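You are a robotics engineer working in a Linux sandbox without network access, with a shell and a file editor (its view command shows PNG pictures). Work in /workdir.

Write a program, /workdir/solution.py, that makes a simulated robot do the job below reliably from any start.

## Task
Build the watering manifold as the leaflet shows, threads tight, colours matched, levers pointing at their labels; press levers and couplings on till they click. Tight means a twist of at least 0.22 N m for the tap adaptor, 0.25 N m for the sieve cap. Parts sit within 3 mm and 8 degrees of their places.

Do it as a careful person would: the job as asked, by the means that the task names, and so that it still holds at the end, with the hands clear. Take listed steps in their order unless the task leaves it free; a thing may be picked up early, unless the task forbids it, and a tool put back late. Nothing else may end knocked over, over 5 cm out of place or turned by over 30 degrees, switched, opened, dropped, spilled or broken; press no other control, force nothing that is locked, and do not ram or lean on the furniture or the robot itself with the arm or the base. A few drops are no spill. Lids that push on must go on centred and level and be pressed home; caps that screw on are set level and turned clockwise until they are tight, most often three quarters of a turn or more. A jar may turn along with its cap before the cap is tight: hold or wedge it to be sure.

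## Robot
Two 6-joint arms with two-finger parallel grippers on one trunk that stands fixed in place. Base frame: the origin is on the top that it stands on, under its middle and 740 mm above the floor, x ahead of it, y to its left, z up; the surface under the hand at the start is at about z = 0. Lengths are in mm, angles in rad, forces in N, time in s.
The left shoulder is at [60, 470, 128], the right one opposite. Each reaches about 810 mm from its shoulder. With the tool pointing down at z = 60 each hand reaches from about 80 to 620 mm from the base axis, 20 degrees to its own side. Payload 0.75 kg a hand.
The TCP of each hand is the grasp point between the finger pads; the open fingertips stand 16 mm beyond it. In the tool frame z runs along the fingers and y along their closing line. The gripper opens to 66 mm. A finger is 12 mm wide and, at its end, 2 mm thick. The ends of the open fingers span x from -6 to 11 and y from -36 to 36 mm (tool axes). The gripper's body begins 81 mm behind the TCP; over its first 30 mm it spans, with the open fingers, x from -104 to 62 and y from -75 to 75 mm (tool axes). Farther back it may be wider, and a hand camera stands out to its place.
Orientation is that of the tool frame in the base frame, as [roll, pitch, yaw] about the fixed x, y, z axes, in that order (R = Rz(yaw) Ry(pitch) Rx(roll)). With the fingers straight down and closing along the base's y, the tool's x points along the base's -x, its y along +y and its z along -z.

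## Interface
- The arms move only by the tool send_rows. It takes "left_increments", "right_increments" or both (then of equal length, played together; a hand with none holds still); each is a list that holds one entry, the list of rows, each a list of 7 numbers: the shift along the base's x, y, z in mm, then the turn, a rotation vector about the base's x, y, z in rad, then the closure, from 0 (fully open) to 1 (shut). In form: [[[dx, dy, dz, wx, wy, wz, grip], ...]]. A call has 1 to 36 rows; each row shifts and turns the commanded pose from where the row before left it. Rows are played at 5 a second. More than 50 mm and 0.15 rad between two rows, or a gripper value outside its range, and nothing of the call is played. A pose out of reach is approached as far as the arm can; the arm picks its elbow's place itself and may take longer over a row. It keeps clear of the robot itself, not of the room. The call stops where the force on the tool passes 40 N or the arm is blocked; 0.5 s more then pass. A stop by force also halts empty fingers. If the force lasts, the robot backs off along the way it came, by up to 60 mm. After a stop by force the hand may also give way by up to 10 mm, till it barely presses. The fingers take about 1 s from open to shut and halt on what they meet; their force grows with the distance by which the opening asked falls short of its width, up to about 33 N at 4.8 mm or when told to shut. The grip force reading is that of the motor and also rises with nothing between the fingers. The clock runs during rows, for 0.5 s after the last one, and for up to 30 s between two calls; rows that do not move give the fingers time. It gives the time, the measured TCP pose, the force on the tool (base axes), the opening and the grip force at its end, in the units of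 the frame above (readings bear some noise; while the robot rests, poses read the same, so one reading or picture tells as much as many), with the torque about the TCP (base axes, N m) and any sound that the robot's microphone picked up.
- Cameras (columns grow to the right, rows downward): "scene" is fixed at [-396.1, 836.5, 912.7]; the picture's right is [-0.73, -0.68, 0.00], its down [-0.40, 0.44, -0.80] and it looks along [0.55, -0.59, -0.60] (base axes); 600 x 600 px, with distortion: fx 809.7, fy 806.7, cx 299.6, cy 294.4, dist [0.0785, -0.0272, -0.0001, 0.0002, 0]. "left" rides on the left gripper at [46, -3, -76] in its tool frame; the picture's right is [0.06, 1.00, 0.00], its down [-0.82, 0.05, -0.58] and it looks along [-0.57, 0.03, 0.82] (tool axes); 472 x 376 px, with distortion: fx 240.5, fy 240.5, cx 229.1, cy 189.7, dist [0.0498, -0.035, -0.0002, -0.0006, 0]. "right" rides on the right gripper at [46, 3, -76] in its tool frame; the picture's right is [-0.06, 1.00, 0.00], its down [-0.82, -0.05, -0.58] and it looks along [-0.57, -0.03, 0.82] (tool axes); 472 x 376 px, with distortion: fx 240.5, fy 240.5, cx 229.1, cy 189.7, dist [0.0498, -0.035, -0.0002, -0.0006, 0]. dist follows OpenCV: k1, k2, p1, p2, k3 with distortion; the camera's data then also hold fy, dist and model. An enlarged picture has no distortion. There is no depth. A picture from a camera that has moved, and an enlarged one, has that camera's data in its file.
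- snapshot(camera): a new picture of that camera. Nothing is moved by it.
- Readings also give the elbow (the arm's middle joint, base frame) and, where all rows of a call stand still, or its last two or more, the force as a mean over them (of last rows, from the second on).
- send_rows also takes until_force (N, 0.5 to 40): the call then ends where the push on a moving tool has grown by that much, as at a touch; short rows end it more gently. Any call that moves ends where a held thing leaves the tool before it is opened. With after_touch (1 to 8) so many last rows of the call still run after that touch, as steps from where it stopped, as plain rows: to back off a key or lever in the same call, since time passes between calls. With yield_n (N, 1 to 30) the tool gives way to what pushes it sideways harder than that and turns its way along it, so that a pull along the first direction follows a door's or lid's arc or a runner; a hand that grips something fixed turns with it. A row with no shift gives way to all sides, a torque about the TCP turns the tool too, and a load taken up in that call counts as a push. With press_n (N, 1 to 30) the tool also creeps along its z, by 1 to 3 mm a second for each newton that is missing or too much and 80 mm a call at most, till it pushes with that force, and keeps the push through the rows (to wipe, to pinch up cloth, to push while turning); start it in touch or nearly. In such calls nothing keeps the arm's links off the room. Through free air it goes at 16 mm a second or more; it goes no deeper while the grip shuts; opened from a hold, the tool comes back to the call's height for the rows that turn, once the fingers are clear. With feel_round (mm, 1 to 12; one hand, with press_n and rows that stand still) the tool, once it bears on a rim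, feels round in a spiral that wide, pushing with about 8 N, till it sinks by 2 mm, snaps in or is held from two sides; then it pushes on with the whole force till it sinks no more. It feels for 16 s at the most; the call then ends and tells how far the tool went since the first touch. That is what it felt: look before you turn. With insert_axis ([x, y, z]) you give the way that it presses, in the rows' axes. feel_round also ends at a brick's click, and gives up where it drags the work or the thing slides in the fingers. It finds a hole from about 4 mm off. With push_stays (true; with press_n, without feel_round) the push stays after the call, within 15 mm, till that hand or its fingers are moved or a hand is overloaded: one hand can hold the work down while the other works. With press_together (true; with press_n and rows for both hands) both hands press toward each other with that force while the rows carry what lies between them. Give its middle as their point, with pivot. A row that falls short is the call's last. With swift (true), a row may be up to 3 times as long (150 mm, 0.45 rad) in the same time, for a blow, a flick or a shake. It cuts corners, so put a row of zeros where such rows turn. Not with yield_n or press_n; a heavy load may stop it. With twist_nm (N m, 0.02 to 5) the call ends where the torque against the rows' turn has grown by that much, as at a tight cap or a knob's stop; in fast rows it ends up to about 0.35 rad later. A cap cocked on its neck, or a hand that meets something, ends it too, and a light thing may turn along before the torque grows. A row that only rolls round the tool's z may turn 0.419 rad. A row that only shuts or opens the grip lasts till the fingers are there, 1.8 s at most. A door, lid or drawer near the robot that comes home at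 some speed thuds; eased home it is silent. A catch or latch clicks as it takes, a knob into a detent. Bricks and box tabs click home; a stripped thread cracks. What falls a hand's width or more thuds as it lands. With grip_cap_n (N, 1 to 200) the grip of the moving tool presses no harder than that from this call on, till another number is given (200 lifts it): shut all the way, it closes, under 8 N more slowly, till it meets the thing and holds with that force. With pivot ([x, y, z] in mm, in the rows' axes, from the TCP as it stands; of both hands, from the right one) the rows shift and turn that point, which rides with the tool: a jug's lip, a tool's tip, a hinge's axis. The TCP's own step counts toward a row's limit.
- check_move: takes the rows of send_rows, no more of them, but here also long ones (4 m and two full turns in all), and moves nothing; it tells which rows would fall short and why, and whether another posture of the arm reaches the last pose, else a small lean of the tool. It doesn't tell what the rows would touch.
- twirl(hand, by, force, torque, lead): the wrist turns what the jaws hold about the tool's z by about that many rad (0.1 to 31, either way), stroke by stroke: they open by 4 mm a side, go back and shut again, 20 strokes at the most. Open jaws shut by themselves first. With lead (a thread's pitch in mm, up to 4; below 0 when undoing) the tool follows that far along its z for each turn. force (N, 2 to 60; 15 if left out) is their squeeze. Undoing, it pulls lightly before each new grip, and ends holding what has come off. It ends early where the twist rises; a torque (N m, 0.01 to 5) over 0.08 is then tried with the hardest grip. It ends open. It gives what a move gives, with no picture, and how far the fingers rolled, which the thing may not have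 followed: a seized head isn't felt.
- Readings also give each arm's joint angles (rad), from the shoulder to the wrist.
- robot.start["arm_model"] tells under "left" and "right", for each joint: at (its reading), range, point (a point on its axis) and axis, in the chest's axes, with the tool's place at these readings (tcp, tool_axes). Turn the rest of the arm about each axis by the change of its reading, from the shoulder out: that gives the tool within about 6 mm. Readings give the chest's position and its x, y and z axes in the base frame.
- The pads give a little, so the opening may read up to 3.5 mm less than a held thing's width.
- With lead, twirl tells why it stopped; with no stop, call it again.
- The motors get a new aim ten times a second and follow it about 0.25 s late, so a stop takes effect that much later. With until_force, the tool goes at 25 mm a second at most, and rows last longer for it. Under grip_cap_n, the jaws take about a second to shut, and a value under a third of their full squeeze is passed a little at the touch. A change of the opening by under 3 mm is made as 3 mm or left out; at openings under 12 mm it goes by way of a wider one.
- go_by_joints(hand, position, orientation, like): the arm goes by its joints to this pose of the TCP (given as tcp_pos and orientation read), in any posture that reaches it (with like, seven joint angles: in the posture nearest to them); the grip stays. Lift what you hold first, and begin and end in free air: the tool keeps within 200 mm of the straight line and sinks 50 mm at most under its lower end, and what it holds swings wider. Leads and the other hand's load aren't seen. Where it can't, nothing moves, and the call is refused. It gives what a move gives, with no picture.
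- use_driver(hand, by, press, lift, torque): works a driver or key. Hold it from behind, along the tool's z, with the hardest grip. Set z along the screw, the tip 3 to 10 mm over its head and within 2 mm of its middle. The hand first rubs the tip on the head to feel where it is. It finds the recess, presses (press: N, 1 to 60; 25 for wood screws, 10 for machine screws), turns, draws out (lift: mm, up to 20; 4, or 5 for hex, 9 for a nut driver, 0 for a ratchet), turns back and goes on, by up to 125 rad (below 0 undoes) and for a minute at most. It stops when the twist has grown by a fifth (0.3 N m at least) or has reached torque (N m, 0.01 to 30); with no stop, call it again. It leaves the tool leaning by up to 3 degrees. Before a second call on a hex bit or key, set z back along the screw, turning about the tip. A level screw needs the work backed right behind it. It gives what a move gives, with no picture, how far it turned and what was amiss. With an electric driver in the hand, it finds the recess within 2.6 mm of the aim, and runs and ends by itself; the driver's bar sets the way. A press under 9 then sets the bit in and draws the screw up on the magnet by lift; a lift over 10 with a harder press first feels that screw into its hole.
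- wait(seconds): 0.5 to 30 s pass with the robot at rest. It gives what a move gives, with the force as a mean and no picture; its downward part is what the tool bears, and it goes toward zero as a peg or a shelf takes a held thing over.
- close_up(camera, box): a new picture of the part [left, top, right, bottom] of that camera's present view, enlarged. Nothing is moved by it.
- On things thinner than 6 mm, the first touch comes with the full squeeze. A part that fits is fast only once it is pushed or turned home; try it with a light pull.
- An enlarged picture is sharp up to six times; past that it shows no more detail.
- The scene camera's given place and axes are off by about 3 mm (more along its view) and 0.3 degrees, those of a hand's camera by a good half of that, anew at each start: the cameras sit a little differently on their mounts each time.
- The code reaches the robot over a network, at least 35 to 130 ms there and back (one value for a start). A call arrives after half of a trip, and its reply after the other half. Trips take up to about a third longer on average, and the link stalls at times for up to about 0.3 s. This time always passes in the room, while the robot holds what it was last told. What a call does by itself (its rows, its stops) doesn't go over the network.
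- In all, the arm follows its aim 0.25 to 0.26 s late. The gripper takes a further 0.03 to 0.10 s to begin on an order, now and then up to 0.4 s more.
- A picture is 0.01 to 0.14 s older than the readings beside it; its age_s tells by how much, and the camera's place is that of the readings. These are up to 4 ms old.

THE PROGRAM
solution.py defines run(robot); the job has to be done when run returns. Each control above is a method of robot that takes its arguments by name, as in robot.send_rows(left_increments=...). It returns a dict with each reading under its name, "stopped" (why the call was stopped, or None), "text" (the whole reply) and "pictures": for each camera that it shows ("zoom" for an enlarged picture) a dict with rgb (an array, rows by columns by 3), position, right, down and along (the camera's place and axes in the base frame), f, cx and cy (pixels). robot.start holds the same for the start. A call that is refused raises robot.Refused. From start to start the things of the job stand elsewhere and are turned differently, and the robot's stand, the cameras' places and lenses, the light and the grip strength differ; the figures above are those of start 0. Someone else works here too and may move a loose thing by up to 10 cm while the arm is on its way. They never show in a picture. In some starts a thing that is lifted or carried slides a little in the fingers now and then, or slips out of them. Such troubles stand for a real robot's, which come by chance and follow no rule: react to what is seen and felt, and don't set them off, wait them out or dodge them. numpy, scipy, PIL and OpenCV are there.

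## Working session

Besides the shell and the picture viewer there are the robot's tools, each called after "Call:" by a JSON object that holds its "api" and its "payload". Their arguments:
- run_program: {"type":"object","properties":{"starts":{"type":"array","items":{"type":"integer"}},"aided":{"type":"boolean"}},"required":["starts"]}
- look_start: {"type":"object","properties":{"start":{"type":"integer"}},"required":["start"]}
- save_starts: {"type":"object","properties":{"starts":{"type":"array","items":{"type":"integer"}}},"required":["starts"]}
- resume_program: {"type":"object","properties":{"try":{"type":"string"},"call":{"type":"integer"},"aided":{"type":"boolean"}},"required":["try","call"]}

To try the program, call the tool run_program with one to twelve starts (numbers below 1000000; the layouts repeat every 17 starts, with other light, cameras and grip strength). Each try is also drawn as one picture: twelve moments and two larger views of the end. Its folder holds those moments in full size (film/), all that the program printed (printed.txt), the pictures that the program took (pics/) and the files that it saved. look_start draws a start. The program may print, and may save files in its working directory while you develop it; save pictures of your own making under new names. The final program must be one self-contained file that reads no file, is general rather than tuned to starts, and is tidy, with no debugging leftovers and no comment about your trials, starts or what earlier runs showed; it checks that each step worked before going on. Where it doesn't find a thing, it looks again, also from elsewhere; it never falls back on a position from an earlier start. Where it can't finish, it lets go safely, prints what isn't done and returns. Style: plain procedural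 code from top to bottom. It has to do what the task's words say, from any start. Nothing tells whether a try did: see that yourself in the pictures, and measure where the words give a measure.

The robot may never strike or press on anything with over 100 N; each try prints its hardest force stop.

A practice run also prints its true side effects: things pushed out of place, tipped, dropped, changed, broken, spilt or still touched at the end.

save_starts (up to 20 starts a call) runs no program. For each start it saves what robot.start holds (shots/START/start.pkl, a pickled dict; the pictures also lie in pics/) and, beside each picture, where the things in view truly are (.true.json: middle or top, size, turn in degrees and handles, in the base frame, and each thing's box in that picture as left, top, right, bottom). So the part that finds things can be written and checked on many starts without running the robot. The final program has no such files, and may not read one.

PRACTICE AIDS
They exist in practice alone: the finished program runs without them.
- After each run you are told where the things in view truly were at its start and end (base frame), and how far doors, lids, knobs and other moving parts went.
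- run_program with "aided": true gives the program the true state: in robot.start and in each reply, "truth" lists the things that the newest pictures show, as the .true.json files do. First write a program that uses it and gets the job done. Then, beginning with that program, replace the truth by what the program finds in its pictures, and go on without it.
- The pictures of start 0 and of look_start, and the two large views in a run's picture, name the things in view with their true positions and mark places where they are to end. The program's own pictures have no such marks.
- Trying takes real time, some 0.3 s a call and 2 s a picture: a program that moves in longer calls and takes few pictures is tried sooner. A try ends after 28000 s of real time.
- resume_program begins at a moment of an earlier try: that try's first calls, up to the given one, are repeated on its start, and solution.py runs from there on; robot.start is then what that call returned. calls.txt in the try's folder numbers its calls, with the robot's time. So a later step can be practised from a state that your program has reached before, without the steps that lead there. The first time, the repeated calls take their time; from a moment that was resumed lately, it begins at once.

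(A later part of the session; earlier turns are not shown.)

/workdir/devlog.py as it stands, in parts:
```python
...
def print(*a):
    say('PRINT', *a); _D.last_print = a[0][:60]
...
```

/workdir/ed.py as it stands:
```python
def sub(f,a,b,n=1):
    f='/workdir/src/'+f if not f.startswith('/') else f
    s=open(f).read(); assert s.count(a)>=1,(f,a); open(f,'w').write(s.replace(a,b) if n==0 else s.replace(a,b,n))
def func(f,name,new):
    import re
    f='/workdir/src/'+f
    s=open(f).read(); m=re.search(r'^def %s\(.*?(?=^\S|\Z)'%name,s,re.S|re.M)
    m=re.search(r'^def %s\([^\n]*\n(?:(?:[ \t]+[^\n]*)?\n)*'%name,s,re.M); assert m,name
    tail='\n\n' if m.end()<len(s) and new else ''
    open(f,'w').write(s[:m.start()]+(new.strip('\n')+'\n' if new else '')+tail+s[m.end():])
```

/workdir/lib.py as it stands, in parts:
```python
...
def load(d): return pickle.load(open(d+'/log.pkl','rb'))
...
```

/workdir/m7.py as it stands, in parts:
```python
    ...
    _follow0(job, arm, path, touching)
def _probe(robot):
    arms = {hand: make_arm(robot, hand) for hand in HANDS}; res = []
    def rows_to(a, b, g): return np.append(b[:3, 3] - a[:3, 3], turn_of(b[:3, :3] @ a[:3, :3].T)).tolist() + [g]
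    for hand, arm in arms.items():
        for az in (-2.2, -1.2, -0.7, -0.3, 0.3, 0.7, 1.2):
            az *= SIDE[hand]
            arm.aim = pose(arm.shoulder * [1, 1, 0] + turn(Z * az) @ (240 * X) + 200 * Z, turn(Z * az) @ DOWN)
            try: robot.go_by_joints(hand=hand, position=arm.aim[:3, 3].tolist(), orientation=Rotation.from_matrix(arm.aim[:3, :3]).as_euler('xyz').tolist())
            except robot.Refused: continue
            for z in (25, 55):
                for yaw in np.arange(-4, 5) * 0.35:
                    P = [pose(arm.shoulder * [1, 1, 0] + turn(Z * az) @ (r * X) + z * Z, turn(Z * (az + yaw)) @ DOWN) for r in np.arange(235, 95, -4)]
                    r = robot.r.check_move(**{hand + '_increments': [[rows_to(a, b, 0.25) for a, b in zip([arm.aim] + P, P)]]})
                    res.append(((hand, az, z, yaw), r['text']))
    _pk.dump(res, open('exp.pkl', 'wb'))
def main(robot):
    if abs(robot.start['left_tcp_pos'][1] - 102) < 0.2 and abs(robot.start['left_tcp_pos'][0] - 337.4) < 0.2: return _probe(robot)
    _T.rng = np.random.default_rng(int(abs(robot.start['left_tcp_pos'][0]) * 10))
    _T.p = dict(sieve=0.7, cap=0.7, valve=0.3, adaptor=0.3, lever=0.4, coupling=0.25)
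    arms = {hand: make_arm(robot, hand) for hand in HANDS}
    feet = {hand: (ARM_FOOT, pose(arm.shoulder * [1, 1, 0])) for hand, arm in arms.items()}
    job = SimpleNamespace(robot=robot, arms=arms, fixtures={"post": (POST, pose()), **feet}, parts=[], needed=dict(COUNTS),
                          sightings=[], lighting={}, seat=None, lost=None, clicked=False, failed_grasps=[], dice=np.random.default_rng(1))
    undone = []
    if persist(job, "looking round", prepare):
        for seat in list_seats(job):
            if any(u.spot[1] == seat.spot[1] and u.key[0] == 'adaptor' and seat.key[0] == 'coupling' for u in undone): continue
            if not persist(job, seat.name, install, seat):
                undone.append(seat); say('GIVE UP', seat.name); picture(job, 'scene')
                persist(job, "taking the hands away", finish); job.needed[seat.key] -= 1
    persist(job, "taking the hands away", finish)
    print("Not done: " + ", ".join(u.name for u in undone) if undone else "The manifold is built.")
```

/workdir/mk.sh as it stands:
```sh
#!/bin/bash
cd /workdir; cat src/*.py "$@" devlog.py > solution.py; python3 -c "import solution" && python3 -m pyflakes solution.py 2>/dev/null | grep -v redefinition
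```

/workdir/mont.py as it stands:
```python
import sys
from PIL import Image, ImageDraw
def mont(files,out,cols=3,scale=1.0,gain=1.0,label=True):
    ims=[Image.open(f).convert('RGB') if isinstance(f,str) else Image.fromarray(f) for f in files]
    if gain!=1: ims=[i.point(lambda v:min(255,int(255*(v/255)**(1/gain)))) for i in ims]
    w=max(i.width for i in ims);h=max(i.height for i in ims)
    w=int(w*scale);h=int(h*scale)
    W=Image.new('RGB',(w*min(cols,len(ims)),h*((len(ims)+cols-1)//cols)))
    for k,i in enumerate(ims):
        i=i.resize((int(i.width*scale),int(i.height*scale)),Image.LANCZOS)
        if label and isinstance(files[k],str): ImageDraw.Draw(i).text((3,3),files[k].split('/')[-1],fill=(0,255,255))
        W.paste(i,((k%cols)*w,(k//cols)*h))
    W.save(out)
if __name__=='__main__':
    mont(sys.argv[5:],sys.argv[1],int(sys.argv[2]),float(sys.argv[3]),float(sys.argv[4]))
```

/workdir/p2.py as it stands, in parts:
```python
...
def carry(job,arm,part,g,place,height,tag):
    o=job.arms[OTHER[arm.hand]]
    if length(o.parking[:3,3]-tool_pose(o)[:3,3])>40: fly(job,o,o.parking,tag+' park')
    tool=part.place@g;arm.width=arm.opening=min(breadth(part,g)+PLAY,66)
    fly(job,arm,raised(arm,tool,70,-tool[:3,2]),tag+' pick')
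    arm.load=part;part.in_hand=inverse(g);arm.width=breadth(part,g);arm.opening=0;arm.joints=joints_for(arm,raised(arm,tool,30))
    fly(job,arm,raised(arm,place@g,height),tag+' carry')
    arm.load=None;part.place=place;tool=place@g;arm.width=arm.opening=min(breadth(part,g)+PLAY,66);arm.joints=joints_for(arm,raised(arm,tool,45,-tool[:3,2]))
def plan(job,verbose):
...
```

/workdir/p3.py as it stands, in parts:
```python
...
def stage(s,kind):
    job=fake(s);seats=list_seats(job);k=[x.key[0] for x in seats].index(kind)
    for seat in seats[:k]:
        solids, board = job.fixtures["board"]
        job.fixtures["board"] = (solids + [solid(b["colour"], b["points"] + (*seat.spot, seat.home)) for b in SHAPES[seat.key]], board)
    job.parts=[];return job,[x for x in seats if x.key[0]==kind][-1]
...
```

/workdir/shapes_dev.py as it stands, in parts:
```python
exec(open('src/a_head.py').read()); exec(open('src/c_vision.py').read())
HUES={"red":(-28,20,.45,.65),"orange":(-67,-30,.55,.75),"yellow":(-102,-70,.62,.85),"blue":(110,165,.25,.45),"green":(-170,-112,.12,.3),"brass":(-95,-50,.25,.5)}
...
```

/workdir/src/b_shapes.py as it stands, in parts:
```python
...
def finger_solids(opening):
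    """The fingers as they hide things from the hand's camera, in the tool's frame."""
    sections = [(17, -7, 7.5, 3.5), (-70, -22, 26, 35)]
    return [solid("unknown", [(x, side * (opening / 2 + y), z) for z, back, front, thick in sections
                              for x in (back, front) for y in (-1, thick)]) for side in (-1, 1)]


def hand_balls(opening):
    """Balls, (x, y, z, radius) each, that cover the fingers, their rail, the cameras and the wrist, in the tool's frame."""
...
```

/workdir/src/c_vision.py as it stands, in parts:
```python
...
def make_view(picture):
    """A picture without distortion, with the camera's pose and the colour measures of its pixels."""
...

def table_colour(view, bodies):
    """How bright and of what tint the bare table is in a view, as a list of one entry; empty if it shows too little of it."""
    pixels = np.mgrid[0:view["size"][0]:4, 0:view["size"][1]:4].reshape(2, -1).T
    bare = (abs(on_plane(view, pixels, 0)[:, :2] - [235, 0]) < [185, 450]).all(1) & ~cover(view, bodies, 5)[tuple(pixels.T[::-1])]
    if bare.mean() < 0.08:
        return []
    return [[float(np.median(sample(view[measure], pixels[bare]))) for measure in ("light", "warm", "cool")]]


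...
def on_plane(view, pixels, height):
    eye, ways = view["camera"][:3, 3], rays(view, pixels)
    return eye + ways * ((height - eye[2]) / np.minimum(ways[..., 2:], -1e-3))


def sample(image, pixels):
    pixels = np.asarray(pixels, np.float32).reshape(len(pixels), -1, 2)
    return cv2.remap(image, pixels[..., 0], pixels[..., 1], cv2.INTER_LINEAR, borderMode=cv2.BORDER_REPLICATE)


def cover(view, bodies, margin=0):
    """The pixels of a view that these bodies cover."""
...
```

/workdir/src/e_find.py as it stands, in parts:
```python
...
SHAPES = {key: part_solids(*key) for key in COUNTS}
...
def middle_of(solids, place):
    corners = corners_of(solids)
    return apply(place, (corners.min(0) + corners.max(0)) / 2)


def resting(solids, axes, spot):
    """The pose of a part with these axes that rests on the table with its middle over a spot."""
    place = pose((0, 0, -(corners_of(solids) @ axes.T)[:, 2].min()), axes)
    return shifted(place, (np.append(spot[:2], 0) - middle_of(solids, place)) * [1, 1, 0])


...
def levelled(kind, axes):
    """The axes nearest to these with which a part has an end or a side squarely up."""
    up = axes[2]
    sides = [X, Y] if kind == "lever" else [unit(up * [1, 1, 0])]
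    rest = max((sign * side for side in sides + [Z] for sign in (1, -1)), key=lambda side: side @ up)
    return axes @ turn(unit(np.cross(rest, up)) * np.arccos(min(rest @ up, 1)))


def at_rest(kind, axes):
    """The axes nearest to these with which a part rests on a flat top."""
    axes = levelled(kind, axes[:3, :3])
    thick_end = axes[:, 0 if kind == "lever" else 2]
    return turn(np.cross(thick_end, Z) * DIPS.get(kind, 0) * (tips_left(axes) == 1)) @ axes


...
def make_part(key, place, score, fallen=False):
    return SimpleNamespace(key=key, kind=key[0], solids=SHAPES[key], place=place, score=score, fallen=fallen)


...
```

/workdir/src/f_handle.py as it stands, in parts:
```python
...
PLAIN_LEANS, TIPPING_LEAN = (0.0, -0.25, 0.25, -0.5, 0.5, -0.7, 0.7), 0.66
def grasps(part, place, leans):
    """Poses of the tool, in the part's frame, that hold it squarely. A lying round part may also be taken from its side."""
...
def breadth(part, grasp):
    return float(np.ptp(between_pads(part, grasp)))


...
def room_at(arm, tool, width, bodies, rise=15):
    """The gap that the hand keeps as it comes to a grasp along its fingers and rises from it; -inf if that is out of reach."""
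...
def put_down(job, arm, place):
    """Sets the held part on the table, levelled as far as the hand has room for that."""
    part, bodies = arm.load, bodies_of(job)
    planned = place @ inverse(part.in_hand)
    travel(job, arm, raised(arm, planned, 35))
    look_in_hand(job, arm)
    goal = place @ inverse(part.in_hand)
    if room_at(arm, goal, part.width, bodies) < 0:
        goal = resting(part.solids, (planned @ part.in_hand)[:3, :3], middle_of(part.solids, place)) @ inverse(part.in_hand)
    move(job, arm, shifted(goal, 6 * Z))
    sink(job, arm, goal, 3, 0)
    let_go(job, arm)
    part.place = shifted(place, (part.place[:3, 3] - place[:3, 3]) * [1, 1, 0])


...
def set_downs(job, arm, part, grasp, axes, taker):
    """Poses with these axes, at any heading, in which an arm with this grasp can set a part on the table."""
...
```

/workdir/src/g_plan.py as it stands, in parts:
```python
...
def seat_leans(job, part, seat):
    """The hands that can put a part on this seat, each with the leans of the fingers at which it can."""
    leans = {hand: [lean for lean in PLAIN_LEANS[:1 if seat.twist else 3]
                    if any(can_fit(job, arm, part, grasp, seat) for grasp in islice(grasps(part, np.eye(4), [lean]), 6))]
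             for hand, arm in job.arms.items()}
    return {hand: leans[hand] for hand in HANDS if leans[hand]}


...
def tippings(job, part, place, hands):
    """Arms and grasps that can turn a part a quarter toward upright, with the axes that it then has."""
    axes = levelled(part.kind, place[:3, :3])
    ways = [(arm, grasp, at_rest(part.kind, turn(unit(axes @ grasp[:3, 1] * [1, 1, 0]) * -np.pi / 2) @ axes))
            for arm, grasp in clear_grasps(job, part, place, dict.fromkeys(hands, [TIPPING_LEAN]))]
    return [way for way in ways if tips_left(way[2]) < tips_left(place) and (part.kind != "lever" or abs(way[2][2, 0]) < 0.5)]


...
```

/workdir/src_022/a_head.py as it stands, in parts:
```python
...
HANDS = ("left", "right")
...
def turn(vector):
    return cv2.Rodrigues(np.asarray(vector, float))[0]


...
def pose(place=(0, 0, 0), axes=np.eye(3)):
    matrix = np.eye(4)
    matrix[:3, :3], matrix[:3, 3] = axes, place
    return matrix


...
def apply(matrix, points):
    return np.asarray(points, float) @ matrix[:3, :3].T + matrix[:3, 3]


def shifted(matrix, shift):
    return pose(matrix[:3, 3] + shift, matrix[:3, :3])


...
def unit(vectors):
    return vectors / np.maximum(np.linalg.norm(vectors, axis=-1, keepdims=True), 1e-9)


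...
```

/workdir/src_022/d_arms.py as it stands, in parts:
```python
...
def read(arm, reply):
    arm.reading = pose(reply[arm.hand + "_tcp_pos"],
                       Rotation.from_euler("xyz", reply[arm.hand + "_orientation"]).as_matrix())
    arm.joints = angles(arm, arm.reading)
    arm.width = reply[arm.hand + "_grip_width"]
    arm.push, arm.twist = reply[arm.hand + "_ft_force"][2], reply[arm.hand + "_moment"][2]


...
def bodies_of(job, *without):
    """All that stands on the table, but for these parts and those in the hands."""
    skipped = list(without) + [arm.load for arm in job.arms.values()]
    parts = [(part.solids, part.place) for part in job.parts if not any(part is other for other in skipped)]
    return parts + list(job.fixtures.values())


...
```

Call:
{"api": "save_starts", "payload": {"starts": [100,101,102,103,104,105,106,107,108,109,110,111,112,113,114,115,116,117,118,119]}}

```text
shots/100: start.pkl, pics/000_scene.true.json, pics/000_right.true.json, pics/000_left.true.json
shots/101: start.pkl, pics/000_scene.true.json, pics/000_right.true.json, pics/000_left.true.json
shots/102: start.pkl, pics/000_scene.true.json, pics/000_right.true.json, pics/000_left.true.json
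shots/103: start.pkl, pics/000_scene.true.json, pics/000_right.true.json, pics/000_left.true.json
shots/104: start.pkl, pics/000_scene.true.json, pics/000_right.true.json, pics/000_left.true.json
shots/105: start.pkl, pics/000_scene.true.json, pics/000_right.true.json, pics/000_left.true.json
shots/106: start.pkl, pics/000_scene.true.json, pics/000_right.true.json, pics/000_left.true.json
shots/107: start.pkl, pics/000_scene.true.json, pics/000_right.true.json, pics/000_left.true.json
shots/108: start.pkl, pics/000_scene.true.json, pics/000_right.true.json, pics/000_left.true.json
shots/109: start.pkl, pics/000_scene.true.json, pics/000_right.true.json, pics/000_left.true.json
shots/110: start.pkl, pics/000_scene.true.json, pics/000_right.true.json, pics/000_left.true.json
shots/111: start.pkl, pics/000_scene.true.json, pics/000_right.true.json, pics/000_left.true.json
shots/112: start.pkl, pics/000_scene.true.json, pics/000_right.true.json, pics/000_left.true.json
shots/113: start.pkl, pics/000_scene.true.json, pics/000_right.true.json, pics/000_left.true.json
shots/114: start.pkl, pics/000_scene.true.json, pics/000_right.true.json, pics/000_left.true.json
shots/115: start.pkl, pics/000_scene.true.json, pics/000_right.true.json, pics/000_left.true.json
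shots/116: start.pkl, pics/000_scene.true.json, pics/000_right.true.json, pics/000_left.true.json
shots/117: start.pkl, pics/000_scene.true.json, pics/000_right.true.json, pics/000_left.true.json
shots/118: start.pkl, pics/000_scene.true.json, pics/000_right.true.json, pics/000_left.true.json
shots/119: start.pkl, pics/000_scene.true.json, pics/000_right.true.json, pics/000_left.true.json
```

```bash
cd /workdir && export OMP_NUM_THREADS=1 && cat > p4.py <<'E'
from p3 import *
for kind in('valve','lever'):
    job,seat=stage(11,kind)
    part=make_part(seat.key,resting(SHAPES[seat.key],at_rest(kind,turn(Y*np.pi)),np.array((400.,300))),1.,True);job.parts=[part]
    seat.leans=seat_leans(job,part,seat)
    G=list(grasps(part,part.place,[TIPPING_LEAN]));print(kind,len(G),len(list(grasps(part,part.place,[0]))),[(round(breadth(part,g),1),round(room_at(job.arms['left'],part.place@g,breadth(part,g),bodies_of(job,part)),1)) for g in G[:8]])
    T=tippings(job,part,part.place,['left']);print(len(T))
    for arm,g,ax in T[:3]:
        S=list(islice(set_downs(job,arm,part,g,ax,arm),5));print(ax[2],len(S))
        pl=resting(part.solids,ax,np.array((400.,300)));tool=pl@g;b=hand_balls(33);z=apply(tool,b[:,:3])[:,2]-b[:,3];print(tool[2],z.min(),b[z.argmin()],z[b[:,2]<-70].min())
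E
python3 p4.py; cat > c3.py <<'E'
from lib import *
import sys
R=[]
for f in sorted(glob.glob('shots/*/start.pkl'),key=lambda f:int(f.split('/')[1])):
    s=int(f.split('/')[1]);st=pickle.load(open(f,'rb'))
    for cam in HANDS:
        p=st['pictures'][cam];v=make_view(p);T=pose(st[cam+'_tcp_pos'],Rotation.from_euler('xyz',st[cam+'_orientation']).as_matrix())
        lg=v['warm']-v['cool'];px=np.mgrid[0:472:3,0:376:3].reshape(2,-1).T;w=on_plane(v,px,0)
        ok=(w[:,0]>60)&(w[:,0]<200)&(abs(w[:,1])<450)&~cover(v,[(finger_solids(66),T)],12)[tuple(px.T[::-1])]
        t=table_colour(v,[(finger_solids(66),T)])
        g=v['rgb'].mean(2);hp=g-cv2.GaussianBlur(g,(0,0),1.0);gr=np.hypot(cv2.Sobel(g,5,1,0),cv2.Sobel(g,5,0,1))
        if t: R.append((s,cam[0],*t[0],np.median(abs(hp))*1.48,np.percentile(gr,99.5)/t[0][0]))
A=np.array([r[2:] for r in R]);print(len(A),'\n',np.percentile(A,[0,5,50,95,100],axis=0))
for k,n in enumerate(['light','warm','cool','grain','sharp']):
    o=np.argsort(A[:,k]);print(n,[(R[i][0],R[i][1],round(float(A[i,k]),2)) for i in list(o[:4])+list(o[-4:])])
E
python3 c3.py
```

```text
valve 24 24 [(20.9, np.float64(-16.6)), (20.9, np.float64(-22.7)), (20.9, np.float64(-8.2)), (20.9, np.float64(9.3)), (20.9, np.float64(-13.1)), (20.9, np.float64(-27.4)), (20.9, np.float64(-5.6)), (20.9, 15)]
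10
[-0.949  0.254  0.189] 0
[-0.892 -0.    -0.453 19.478] -0.9301004569894182 [ 47.   0. -85.  17.] -0.9301004569894182
[-0.85   0.491  0.189] 0
[-0.892 -0.    -0.453 19.478] -0.9301004569894502 [ 47.   0. -85.  17.] -0.9301004569894502
[-0.694  0.694  0.189] 0
[-0.892  0.    -0.453 19.492] -0.9160368190347583 [ 47.   0. -85.  17.] -0.9160368190347583
lever 6 6 [(46.0, 15), (46.0, np.float64(-16.2)), (20.0, np.float64(-5.8)), (12.0, np.float64(-5.6)), (20.0, 15), (12.0, np.float64(12.2))]
1
[ 0.14  0.99 -0.  ] 0
[-0.782  0.14  -0.607 17.847] 0.9772615334636849 [  5.055 -17.715  15.      1.337] 15.685560038976362
74 
 [[ 68.244  -0.241  -0.355   0.757   1.81 ]
 [ 82.466   0.181  -0.307   0.835   2.317]
 [112.863   0.222  -0.253   1.491   3.887]
 [165.032   0.269  -0.193   2.216   5.64 ]
 [180.227   0.525  -0.159   2.288   6.406]]
light [(111, 'r', 68.24), (13, 'r', 77.31), (101, 'l', 78.6), (118, 'r', 80.44), (104, 'l', 168.13), (7, 'l', 168.5), (15, 'l', 170.25), (7, 'r', 180.23)]
warm [(14, 'r', -0.24), (107, 'r', 0.14), (11, 'l', 0.16), (5, 'l', 0.18), (9, 'r', 0.27), (111, 'r', 0.28), (8, 'r', 0.29), (2, 'l', 0.53)]
cool [(12, 'l', -0.36), (2, 'l', -0.34), (9, 'r', -0.32), (101, 'l', -0.31), (119, 'l', -0.19), (108, 'l', -0.18), (114, 'r', -0.17), (107, 'r', -0.16)]
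grain [(118, 'r', 0.76), (14, 'r', 0.78), (117, 'l', 0.78), (109, 'l', 0.82), (108, 'r', 2.24), (1, 'r', 2.24), (105, 'r', 2.28), (115, 'r', 2.29)]
sharp [(117, 'l', 1.81), (15, 'r', 1.87), (7, 'r', 1.99), (14, 'r', 2.27), (105, 'r', 5.81), (4, 'r', 6.19), (106, 'r', 6.33), (111, 'r', 6.41)]
```

```bash
cd /workdir && export OMP_NUM_THREADS=1 && cat > e_tmp.py <<'E'
from ed import *
func('c_vision.py','table_colour','''def table_colour(view, bodies):
    """How bright and of what tint the bare table is in a view, as a list of one entry; empty if it shows too little of it."""
    pixels = np.mgrid[0:view["size"][0]:4, 0:view["size"][1]:4].reshape(2, -1).T
    light, warm, cool = (sample(view[measure], pixels)[:, 0] for measure in ("light", "warm", "cool"))
    bare = (abs(on_plane(view, pixels, 0)[:, :2] - [235, 0]) < [185, 550]).all(1) & ~cover(view, bodies, 5)[tuple(pixels.T[::-1])]
    bare &= (warm > 0.02) & (warm < 0.42) & (cool < -0.02) & (cool > -0.42)
    return [[float(np.median(measure[bare])) for measure in (light, warm, cool)]] if bare.mean() > 0.05 else []''')
sub('g_plan.py','''    ways = [(arm, grasp, at_rest(part.kind, turn(unit(axes @ grasp[:3, 1] * [1, 1, 0]) * -np.pi / 2) @ axes))''','''    ways = [(arm, grasp, levelled(part.kind, turn(unit(axes @ grasp[:3, 1] * [1, 1, 0]) * -np.pi / 2) @ axes))''')
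sub('f_handle.py','''    part.place = shifted(place, (part.place[:3, 3] - place[:3, 3]) * [1, 1, 0])
''','''    part.place = resting(part.solids, at_rest(part.kind, place), middle_of(part.solids, part.place))
''')
E
python3 e_tmp.py; sed -i 's/arm.load=None;part.place=place;/arm.load=None;part.place=resting(part.solids,at_rest(part.kind,place),middle_of(part.solids,place));/' p2.py; python3 c3.py; (python3 p3.py 11 valve > v/pa.txt 2>&1 & python3 p3.py 11 lever > v/pb.txt 2>&1; wait); cat v/pa.txt v/pb.txt
```

```text
72 
 [[ 81.15    0.144  -0.298   0.757   1.832]
 [ 92.787   0.189  -0.276   0.85    2.451]
 [118.479   0.226  -0.238   1.502   3.639]
 [164.976   0.271  -0.183   2.219   5.061]
 [184.386   0.293  -0.155   2.288   5.605]]
light [(111, 'r', 81.15), (101, 'l', 81.53), (118, 'r', 88.9), (4, 'r', 92.34), (109, 'r', 165.22), (104, 'l', 171.36), (7, 'l', 171.67), (7, 'r', 184.39)]
warm [(107, 'r', 0.14), (11, 'l', 0.17), (5, 'l', 0.18), (3, 'l', 0.19), (9, 'l', 0.27), (13, 'l', 0.27), (111, 'r', 0.28), (8, 'r', 0.29)]
cool [(101, 'l', -0.3), (12, 'l', -0.29), (8, 'r', -0.29), (9, 'r', -0.28), (119, 'l', -0.18), (114, 'r', -0.17), (108, 'l', -0.16), (107, 'r', -0.16)]
grain [(118, 'r', 0.76), (117, 'l', 0.78), (109, 'l', 0.82), (4, 'l', 0.84), (108, 'r', 2.24), (1, 'r', 2.24), (105, 'r', 2.28), (115, 'r', 2.29)]
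sharp [(117, 'l', 1.83), (15, 'r', 1.87), (7, 'r', 1.94), (115, 'l', 2.4), (105, 'r', 5.15), (111, 'r', 5.39), (106, 'r', 5.54), (4, 'r', 5.61)]
valve side ml0w21 ok | ml0w21 ok | mr0w21 ok | mr0w21 ok | ml0w21 ok 4s
valve over ml1w21 ml0w21 ok | ml1w21 ml0w21 ok | ml1w21 ml1w21 ml0w21 ok | mr1w21 ml0w21 ok | ml1w21 ml1w21 ml0w21 ok 8s
lever side ml1w16 ml0w46 ok | ml0w46 ok | ml1w46 ml0w46 ok | mr0w46 ok | ml0w46 ok 4s
lever over ml1w46 ml0w46 ok | ml1w46 ml0w46 ok | mr1w46 ml0w46 ok | mr1w46 ml0w46 ok | ml1w46 ml0w46 ok 7s
lever end ml1w16 ml0w20 ok | ml0w12 ok | ml1w16 ml0w20 ok | mr0w20 ok | ml0w20 ok 4s
```

```bash
cd /workdir && python3 - <<'E'
s=open('m7.py').read()
i=s.index('def _probe');j=s.index('def main')
s=s[:i]+s[j:]
s=''.join(l for l in s.splitlines(True) if '_probe' not in l)
open('m7.py','w').write(s)
E
./mk.sh m7.py
```

```text
(no output)
```

Call:
{"api": "run_program", "payload": {"starts": [107,111,101,104,108,117,115,106], "aided": true}}

```text
start 107: the program ran to its end; ended at 2839 s after 2222 calls; force stops 0; side effects: none; picture: runs/025_start107/film.png
truly, at the start (base frame, mm): check valve middle [159.0, 172.0, 12.0], turned -58.0 degrees; check valve middle [234.0, 383.0, 12.0], turned -148.0 degrees; check valve middle [161.0, 219.0, 12.0], turned 137.0 degrees; check valve middle [160.0, 332.0, 12.0], turned 154.0 degrees; mesh sieve middle [461.0, 349.0, 23.0], turned -82.0 degrees; tap adaptor middle [135.0, 79.0, 22.0], turned 147.0 degrees; red hose coupling middle [383.0, -275.0, 15.0], turned -2.0 degrees; red tap lever middle [340.0, -190.0, 8.0], turned 60.0 degrees; tap adaptor middle [454.0, 140.0, 22.0], turned -113.0 degrees; yellow hose coupling middle [212.0, -127.0, 15.0], turned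 -32.0 degrees; yellow tap lever middle [144.0, -147.0, 8.0], turned -52.0 degrees; tap adaptor middle [294.0, 504.0, 22.0], turned 34.0 degrees; blue hose coupling middle [377.0, -378.0, 15.0], turned -5.0 degrees; blue tap lever middle [204.0, -430.0, 8.0], turned 87.0 degrees; tap adaptor middle [549.0, 326.0, 22.0], turned 35.0 degrees; orange hose coupling middle [187.0, -29.0, 15.0], turned -92.0 degrees
truly, at the end (base frame, mm): check valve middle [358.0, 40.0, 66.0], turned -148.0 degrees; mesh sieve middle [359.0, 184.0, 74.0], turned -57.0 degrees; tap adaptor middle [358.0, -25.0, 79.0], turned 146.0 degrees; red hose coupling middle [358.0, 105.0, 106.0], turned 160.0 degrees; red tap lever middle [280.0, 105.0, 44.0], turned -90.0 degrees; tap adaptor middle [358.0, 105.0, 79.0], turned -83.0 degrees; yellow hose coupling middle [358.0, 40.0, 106.0], turned -113.0 degrees; yellow tap lever middle [280.0, 40.0, 44.0], turned -91.0 degrees; tap adaptor middle [358.0, 40.0, 79.0], turned 24.0 degrees; blue hose coupling middle [358.0, -25.0, 106.0], turned 37.0 degrees; blue tap lever middle [280.0, -25.0, 44.0], turned -90.0 degrees; tap adaptor middle [358.0, -90.0, 79.0], turned -44.0 degrees; orange hose coupling middle [358.0, -90.0, 106.0], turned 114.0 degrees; orange tap lever middle [280.0, -90.0, 44.0], turned -90.0 degrees; sieve cap middle [358.0, 185.0, 88.0], turned 140.0 degrees; clay plant pot middle [398.0, 670.0, 70.0], turned -90.0 degrees
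The manifold is built.

start 111: the program ran to its end; ended at 2730 s after 2217 calls; force stops 0; side effects: none; picture: runs/025_start111/film.png
truly, at the start (base frame, mm): check valve middle [469.0, 238.0, 12.0], turned -24.0 degrees; check valve middle [199.0, 314.0, 12.0], turned -160.0 degrees; check valve middle [143.0, 130.0, 12.0], turned -177.0 degrees; mesh sieve middle [386.0, 325.0, 23.0], turned 149.0 degrees; tap adaptor middle [360.0, 218.0, 22.0], turned 35.0 degrees; red hose coupling middle [268.0, -484.0, 15.0], turned -81.0 degrees; red tap lever middle [429.0, -309.0, 8.0], turned 133.0 degrees; tap adaptor middle [567.0, 347.0, 22.0], turned -94.0 degrees; yellow hose coupling middle [339.0, -331.0, 15.0], turned 25.0 degrees; yellow tap lever middle [445.0, -104.0, 8.0], turned -104.0 degrees; tap adaptor middle [209.0, 182.0, 22.0], turned 112.0 degrees; blue hose coupling middle [215.0, -23.0, 15.0], turned -125.0 degrees; blue tap lever middle [338.0, -409.0, 8.0], turned -3.0 degrees; tap adaptor middle [93.0, 311.0, 22.0], turned 26.0 degrees; orange hose coupling middle [193.0, -109.0, 15.0], turned -108.0 degrees; orange tap lever middle [168.0, -342.0, 8.0], turned -170.0 degrees
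truly, at the end (base frame, mm): check valve middle [358.0, -190.0, 66.0], turned -41.0 degrees; mesh sieve middle [358.0, 85.0, 74.0], turned 94.0 degrees; tap adaptor middle [358.0, -190.0, 79.0], turned 165.0 degrees; red hose coupling middle [358.0, 5.0, 106.0], turned 46.0 degrees; red tap lever middle [280.0, 5.0, 44.0], turned -89.0 degrees; tap adaptor middle [358.0, -125.0, 79.0], turned -112.0 degrees; yellow hose coupling middle [358.0, -60.0, 106.0], turned 121.0 degrees; yellow tap lever middle [280.0, -60.0, 44.0], turned -88.0 degrees; tap adaptor middle [358.0, 5.0, 79.0], turned 63.0 degrees; blue hose coupling middle [358.0, -125.0, 106.0], turned 6.0 degrees; blue tap lever middle [280.0, -125.0, 44.0], turned -89.0 degrees; tap adaptor middle [358.0, -60.0, 79.0], turned 24.0 degrees; orange hose coupling middle [358.0, -190.0, 106.0], turned -138.0 degrees; orange tap lever middle [280.0, -190.0, 44.0], turned -91.0 degrees; sieve cap middle [358.0, 85.0, 88.0], turned 173.0 degrees; clay plant pot middle [398.0, 570.0, 70.0], turned -90.0 degrees
The manifold is built.

start 101: the program ran to its end; ended at 2436 s after 1960 calls; force stops 0; side effects: none; picture: runs/025_start101/film.png
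truly, at the start (base frame, mm): check valve middle [422.0, 400.0, 12.0], turned -108.0 degrees; check valve middle [258.0, 386.0, 12.0], turned -21.0 degrees; check valve middle [328.0, 244.0, 12.0], turned -14.0 degrees; check valve middle [84.0, 333.0, 12.0], turned -164.0 degrees; mesh sieve middle [249.0, 328.0, 23.0], turned -60.0 degrees; tap adaptor middle [394.0, 268.0, 22.0], turned -23.0 degrees; red hose coupling middle [449.0, -258.0, 15.0], turned 165.0 degrees; red tap lever middle [329.0, -277.0, 8.0], turned 114.0 degrees; tap adaptor middle [416.0, 68.0, 22.0], turned -1.0 degrees; yellow hose coupling middle [124.0, -169.0, 15.0], turned -169.0 degrees; yellow tap lever middle [259.0, -232.0, 8.0], turned -93.0 degrees; tap adaptor middle [199.0, 486.0, 22.0], turned 39.0 degrees; blue hose coupling middle [432.0, -177.0, 15.0], turned -95.0 degrees; blue tap lever middle [308.0, -338.0, 8.0], turned 108.0 degrees; tap adaptor middle [481.0, 464.0, 22.0], turned 23.0 degrees; orange hose coupling middle [155.0, -235.0, 15.0], turned 74.0 degrees
truly, at the end (base frame, mm): check valve middle [308.0, 55.0, 66.0], turned -24.0 degrees; check valve middle [308.0, -140.0, 66.0], turned 75.0 degrees; mesh sieve middle [308.0, 135.0, 74.0], turned 157.0 degrees; tap adaptor middle [308.0, -10.0, 79.0], turned -25.0 degrees; red hose coupling middle [308.0, 55.0, 106.0], turned -130.0 degrees; red tap lever middle [230.0, 55.0, 44.0], turned -89.0 degrees; tap adaptor middle [308.0, -75.0, 79.0], turned 105.0 degrees; yellow hose coupling middle [308.0, -10.0, 106.0], turned -116.0 degrees; yellow tap lever middle [230.0, -10.0, 44.0], turned -91.0 degrees; tap adaptor middle [308.0, -140.0, 79.0], turned 33.0 degrees; blue hose coupling middle [308.0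, -75.0, 106.0], turned 94.0 degrees; blue tap lever middle [230.0, -75.0, 44.0], turned -89.0 degrees; tap adaptor middle [308.0, 55.0, 79.0], turned -32.0 degrees; orange hose coupling middle [308.0, -140.0, 106.0], turned 43.0 degrees; orange tap lever middle [230.0, -140.0, 44.0], turned -89.0 degrees; sieve cap middle [308.0, 135.0, 88.0], turned -46.0 degrees
The manifold is built.

start 104: the program ran to its end; ended at 3084 s after 2356 calls; force stops 0; side effects: none; picture: runs/025_start104/film.png
truly, at the start (base frame, mm): check valve middle [140.0, -173.0, 12.0], turned 70.0 degrees; check valve middle [79.0, -163.0, 12.0], turned 90.0 degrees; check valve middle [330.0, 304.0, 12.0], turned -9.0 degrees; check valve middle [308.0, 159.0, 12.0], turned -52.0 degrees; mesh sieve middle [464.0, 167.0, 23.0], turned -96.0 degrees; tap adaptor middle [391.0, -145.0, 22.0], turned -36.0 degrees; red hose coupling middle [295.0, -461.0, 15.0], turned 54.0 degrees; red tap lever middle [214.0, -464.0, 8.0], turned 102.0 degrees; tap adaptor middle [539.0, 176.0, 22.0], turned 153.0 degrees; yellow hose coupling middle [374.0, -642.0, 15.0], turned 93.0 degrees; yellow tap lever middle [24.0, -327.0, 8.0], turned -121.0 degrees; tap adaptor middle [130.0, 258.0, 22.0], turned -78.0 degrees; blue hose coupling middle [260.0, -558.0, 15.0], turned 114.0 degrees; blue tap lever middle [252.0, -642.0, 8.0], turned -168.0 degrees; tap adaptor middle [268.0, 100.0, 22.0], turned 55.0 degrees; orange hose coupling middle [384.0, -264.0, 15.0], turned 180.0 degrees
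truly, at the end (base frame, mm): check valve middle [308.0, -275.0, 66.0], turned 70.0 degrees; check valve middle [308.0, -340.0, 66.0], turned -17.0 degrees; mesh sieve middle [309.0, -66.0, 74.0], turned 64.0 degrees; tap adaptor middle [308.0, -145.0, 79.0], turned 113.0 degrees; red hose coupling middle [308.0, -145.0, 106.0], turned -4.0 degrees; red tap lever middle [230.0, -145.0, 44.0], turned -90.0 degrees; tap adaptor middle [308.0, -340.0, 79.0], turned -51.0 degrees; yellow hose coupling middle [308.0, -210.0, 106.0], turned -61.0 degrees; yellow tap lever middle [230.0, -210.0, 44.0], turned -90.0 degrees; tap adaptor middle [308.0, -210.0, 79.0], turned -158.0 degrees; blue hose coupling middle [308.0, -275.0, 106.0], turned -67.0 degrees; blue tap lever middle [230.0, -275.0, 44.0], turned -90.0 degrees; tap adaptor middle [308.0, -275.0, 79.0], turned 178.0 degrees; orange hose coupling middle [308.0, -340.0, 106.0], turned -158.0 degrees; orange tap lever middle [230.0, -340.0, 44.0], turned -91.0 degrees; sieve cap middle [308.0, -65.0, 88.0], turned -102.0 degrees
The manifold is built.

start 108: the program ran to its end; ended at 3273 s after 2484 calls; force stops 0; side effects: none; picture: runs/025_start108/film.png
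truly, at the start (base frame, mm): check valve middle [315.0, 323.0, 12.0], turned 70.0 degrees; check valve middle [308.0, 525.0, 12.0], turned 119.0 degrees; check valve middle [312.0, 375.0, 12.0], turned 99.0 degrees; check valve middle [403.0, 396.0, 12.0], turned -84.0 degrees; mesh sieve middle [165.0, 263.0, 23.0], turned 172.0 degrees; tap adaptor middle [269.0, 450.0, 22.0], turned 106.0 degrees; red hose coupling middle [156.0, -339.0, 15.0], turned -166.0 degrees; red tap lever middle [115.0, -82.0, 8.0], turned 123.0 degrees; tap adaptor middle [415.0, 525.0, 22.0], turned -13.0 degrees; yellow hose coupling middle [363.0, -157.0, 15.0], turned -47.0 degrees; yellow tap lever middle [212.0, -79.0, 8.0], turned -18.0 degrees; tap adaptor middle [450.0, 287.0, 22.0], turned -93.0 degrees; blue hose coupling middle [453.0, -274.0, 15.0], turned -102.0 degrees; blue tap lever middle [342.0, -259.0, 8.0], turned -179.0 degrees; tap adaptor middle [198.0, 443.0, 22.0], turned 65.0 degrees; orange hose coupling middle [431.0, -139.0, 15.0], turned -83.0 degrees
truly, at the end (base frame, mm): check valve middle [358.0, 25.0, 66.0], turned 2.0 degrees; check valve middle [358.0, 90.0, 66.0], turned -85.0 degrees; check valve middle [358.0, 155.0, 66.0], turned -76.0 degrees; check valve middle [358.0, -40.0, 66.0], turned -20.0 degrees; tap adaptor middle [358.0, 90.0, 79.0], turned -152.0 degrees; red hose coupling middle [358.0, 155.0, 106.0], turned -157.0 degrees; red tap lever middle [280.0, 154.0, 44.0], turned -88.0 degrees; tap adaptor middle [358.0, 25.0, 79.0], turned 5.0 degrees; yellow hose coupling middle [358.0, 90.0, 106.0], turned -23.0 degrees; yellow tap lever middle [280.0, 90.0, 44.0], turned -90.0 degrees; tap adaptor middle [358.0, -40.0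, 79.0], turned -11.0 degrees; blue hose coupling middle [358.0, 25.0, 106.0], turned 172.0 degrees; blue tap lever middle [280.0, 25.0, 44.0], turned -90.0 degrees; tap adaptor middle [358.0, 155.0, 79.0], turned -104.0 degrees; orange hose coupling middle [358.0, -40.0, 106.0], turned 98.0 degrees; orange tap lever middle [280.0, -40.0, 44.0], turned -89.0 degrees
The manifold is built.

start 117: the program ran to its end; ended at 1971 s after 1615 calls; force stops 0; side effects: none; picture: runs/025_start117/film.png
truly, at the start (base frame, mm): check valve middle [198.0, 500.0, 12.0], turned 26.0 degrees; check valve middle [425.0, 142.0, 12.0], turned 102.0 degrees; check valve middle [42.0, 77.0, 12.0], turned -174.0 degrees; check valve middle [169.0, 163.0, 12.0], turned 8.0 degrees; mesh sieve middle [376.0, 308.0, 23.0], turned -61.0 degrees; tap adaptor middle [186.0, 406.0, 22.0], turned 58.0 degrees; red hose coupling middle [377.0, -77.0, 15.0], turned 15.0 degrees; red tap lever middle [363.0, -147.0, 8.0], turned 152.0 degrees; tap adaptor middle [165.0, 332.0, 22.0], turned -177.0 degrees; yellow hose coupling middle [468.0, -347.0, 15.0], turned -124.0 degrees; yellow tap lever middle [243.0, -181.0, 8.0], turned 16.0 degrees; tap adaptor middle [267.0, 534.0, 22.0], turned 9.0 degrees; blue hose coupling middle [133.0, -59.0, 15.0], turned -130.0 degrees; blue tap lever middle [121.0, -264.0, 8.0], turned -117.0 degrees; tap adaptor middle [295.0, 296.0, 22.0], turned -6.0 degrees; orange hose coupling middle [118.0, -196.0, 15.0], turned 92.0 degrees
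truly, at the end (base frame, mm): check valve middle [308.0, -90.0, 66.0], turned 33.0 degrees; mesh sieve middle [308.0, 185.0, 74.0], turned -61.0 degrees; tap adaptor middle [308.0, 105.0, 79.0], turned 50.0 degrees; red hose coupling middle [308.0, 105.0, 106.0], turned 139.0 degrees; red tap lever middle [230.0, 105.0, 44.0], turned -90.0 degrees; tap adaptor middle [308.0, -25.0, 79.0], turned -164.0 degrees; yellow hose coupling middle [308.0, 40.0, 106.0], turned -73.0 degrees; yellow tap lever middle [230.0, 40.0, 44.0], turned -90.0 degrees; tap adaptor middle [308.0, 40.0, 79.0], turned -1.0 degrees; blue hose coupling middle [308.0, -25.0, 106.0], turned -68.0 degrees; blue tap lever middle [230.0, -25.0, 44.0], turned -91.0 degrees; tap adaptor middle [308.0, -90.0, 79.0], turned 8.0 degrees; orange hose coupling middle [308.0, -90.0, 106.0], turned 103.0 degrees; orange tap lever middle [230.0, -90.0, 44.0], turned -91.0 degrees; sieve cap middle [308.0, 185.0, 88.0], turned 139.0 degrees; clay plant pot middle [348.0, 670.0, 70.0], turned -90.0 degrees
The manifold is built.

start 115: the program ran to its end; ended at 4087 s after 2847 calls; force stops 0; side effects: wm sieve on the floor; picture: runs/025_start115/film.png
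truly, at the start (base frame, mm): check valve middle [191.0, 50.0, 12.0], turned -131.0 degrees; check valve middle [225.0, 383.0, 12.0], turned -143.0 degrees; check valve middle [251.0, 555.0, 12.0], turned -160.0 degrees; check valve middle [423.0, 221.0, 12.0], turned 101.0 degrees; mesh sieve middle [61.0, 279.0, 23.0], turned -138.0 degrees; tap adaptor middle [430.0, 107.0, 22.0], turned -81.0 degrees; red hose coupling middle [196.0, -178.0, 15.0], turned 166.0 degrees; tap adaptor middle [422.0, 319.0, 22.0], turned 173.0 degrees; yellow hose coupling middle [389.0, -325.0, 15.0], turned -142.0 degrees; yellow tap lever middle [335.0, -206.0, 8.0], turned 86.0 degrees; tap adaptor middle [289.0, 476.0, 22.0], turned -86.0 degrees; blue hose coupling middle [445.0, 36.0, 15.0], turned 175.0 degrees; blue tap lever middle [168.0, -360.0, 8.0], turned -5.0 degrees; tap adaptor middle [340.0, 315.0, 22.0], turned -177.0 degrees; orange hose coupling middle [406.0, -181.0, 15.0], turned -169.0 degrees; orange tap lever middle [222.0, -286.0, 8.0], turned 41.0 degrees
truly, at the end (base frame, mm): check valve middle [358.0, -91.0, 66.0], turned 87.0 degrees; mesh sieve middle [-168.0, 76.0, -724.0], turned -178.0 degrees; tap adaptor middle [358.0, -25.0, 79.0], turned -85.0 degrees; red hose coupling middle [358.0, 105.0, 106.0], turned -142.0 degrees; red tap lever middle [280.0, 105.0, 44.0], turned -91.0 degrees; tap adaptor middle [358.0, 105.0, 79.0], turned 165.0 degrees; yellow hose coupling middle [358.0, 40.0, 106.0], turned 7.0 degrees; yellow tap lever middle [280.0, 40.0, 44.0], turned -90.0 degrees; tap adaptor middle [358.0, 40.0, 79.0], turned -94.0 degrees; blue hose coupling middle [358.0, -25.0, 106.0], turned 125.0 degrees; blue tap lever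 middle [280.0, -25.0, 44.0], turned -91.0 degrees; tap adaptor middle [358.0, -90.0, 79.0], turned 93.0 degrees; orange hose coupling middle [358.0, -90.0, 106.0], turned 157.0 degrees; orange tap lever middle [280.0, -90.0, 44.0], turned -89.0 degrees; sieve cap middle [358.0, 185.0, 88.0], turned -151.0 degrees; clay plant pot middle [398.0, 670.0, 70.0], turned -90.0 degrees
Not done: sieve

start 106: the program ran to its end; ended at 2662 s after 2119 calls; force stops 0; side effects: none; picture: runs/025_start106/film.png
truly, at the start (base frame, mm): check valve middle [261.0, 228.0, 12.0], turned -57.0 degrees; check valve middle [141.0, 261.0, 12.0], turned -3.0 degrees; check valve middle [263.0, 325.0, 12.0], turned 95.0 degrees; check valve middle [443.0, 398.0, 12.0], turned 73.0 degrees; mesh sieve middle [377.0, 147.0, 23.0], turned -155.0 degrees; tap adaptor middle [178.0, 369.0, 22.0], turned -166.0 degrees; red hose coupling middle [384.0, -397.0, 15.0], turned -173.0 degrees; red tap lever middle [284.0, -451.0, 8.0], turned 54.0 degrees; tap adaptor middle [339.0, 278.0, 22.0], turned -43.0 degrees; yellow hose coupling middle [85.0, -252.0, 15.0], turned 8.0 degrees; yellow tap lever middle [248.0, -375.0, 8.0], turned 10.0 degrees; tap adaptor middle [130.0, 195.0, 22.0], turned 139.0 degrees; blue hose coupling middle [322.0, -330.0, 15.0], turned -67.0 degrees; blue tap lever middle [315.0, -552.0, 8.0], turned 116.0 degrees; tap adaptor middle [478.0, 159.0, 22.0], turned 140.0 degrees; orange hose coupling middle [160.0, -115.0, 15.0], turned -82.0 degrees
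truly, at the end (base frame, mm): check valve middle [308.0, -111.0, 66.0], turned -75.0 degrees; check valve middle [308.0, -240.0, 66.0], turned -165.0 degrees; mesh sieve middle [308.0, 34.0, 74.0], turned -94.0 degrees; tap adaptor middle [308.0, -240.0, 79.0], turned -171.0 degrees; red hose coupling middle [308.0, -45.0, 106.0], turned -85.0 degrees; red tap lever middle [230.0, -45.0, 44.0], turned -90.0 degrees; tap adaptor middle [308.0, -175.0, 79.0], turned -102.0 degrees; yellow hose coupling middle [308.0, -110.0, 106.0], turned -142.0 degrees; yellow tap lever middle [230.0, -110.0, 44.0], turned -90.0 degrees; tap adaptor middle [308.0, -45.0, 79.0], turned 80.0 degrees; blue hose coupling middle [308.0, -175.0, 106.0], turned -21.0 degrees; blue tap lever middle [230.0, -175.0, 44.0], turned -90.0 degrees; tap adaptor middle [308.0, -110.0, 79.0], turned 22.0 degrees; orange hose coupling middle [308.0, -240.0, 106.0], turned -65.0 degrees; orange tap lever middle [230.0, -240.0, 44.0], turned -90.0 degrees; sieve cap middle [308.0, 35.0, 88.0], turned -178.0 degrees
The manifold is built.
```

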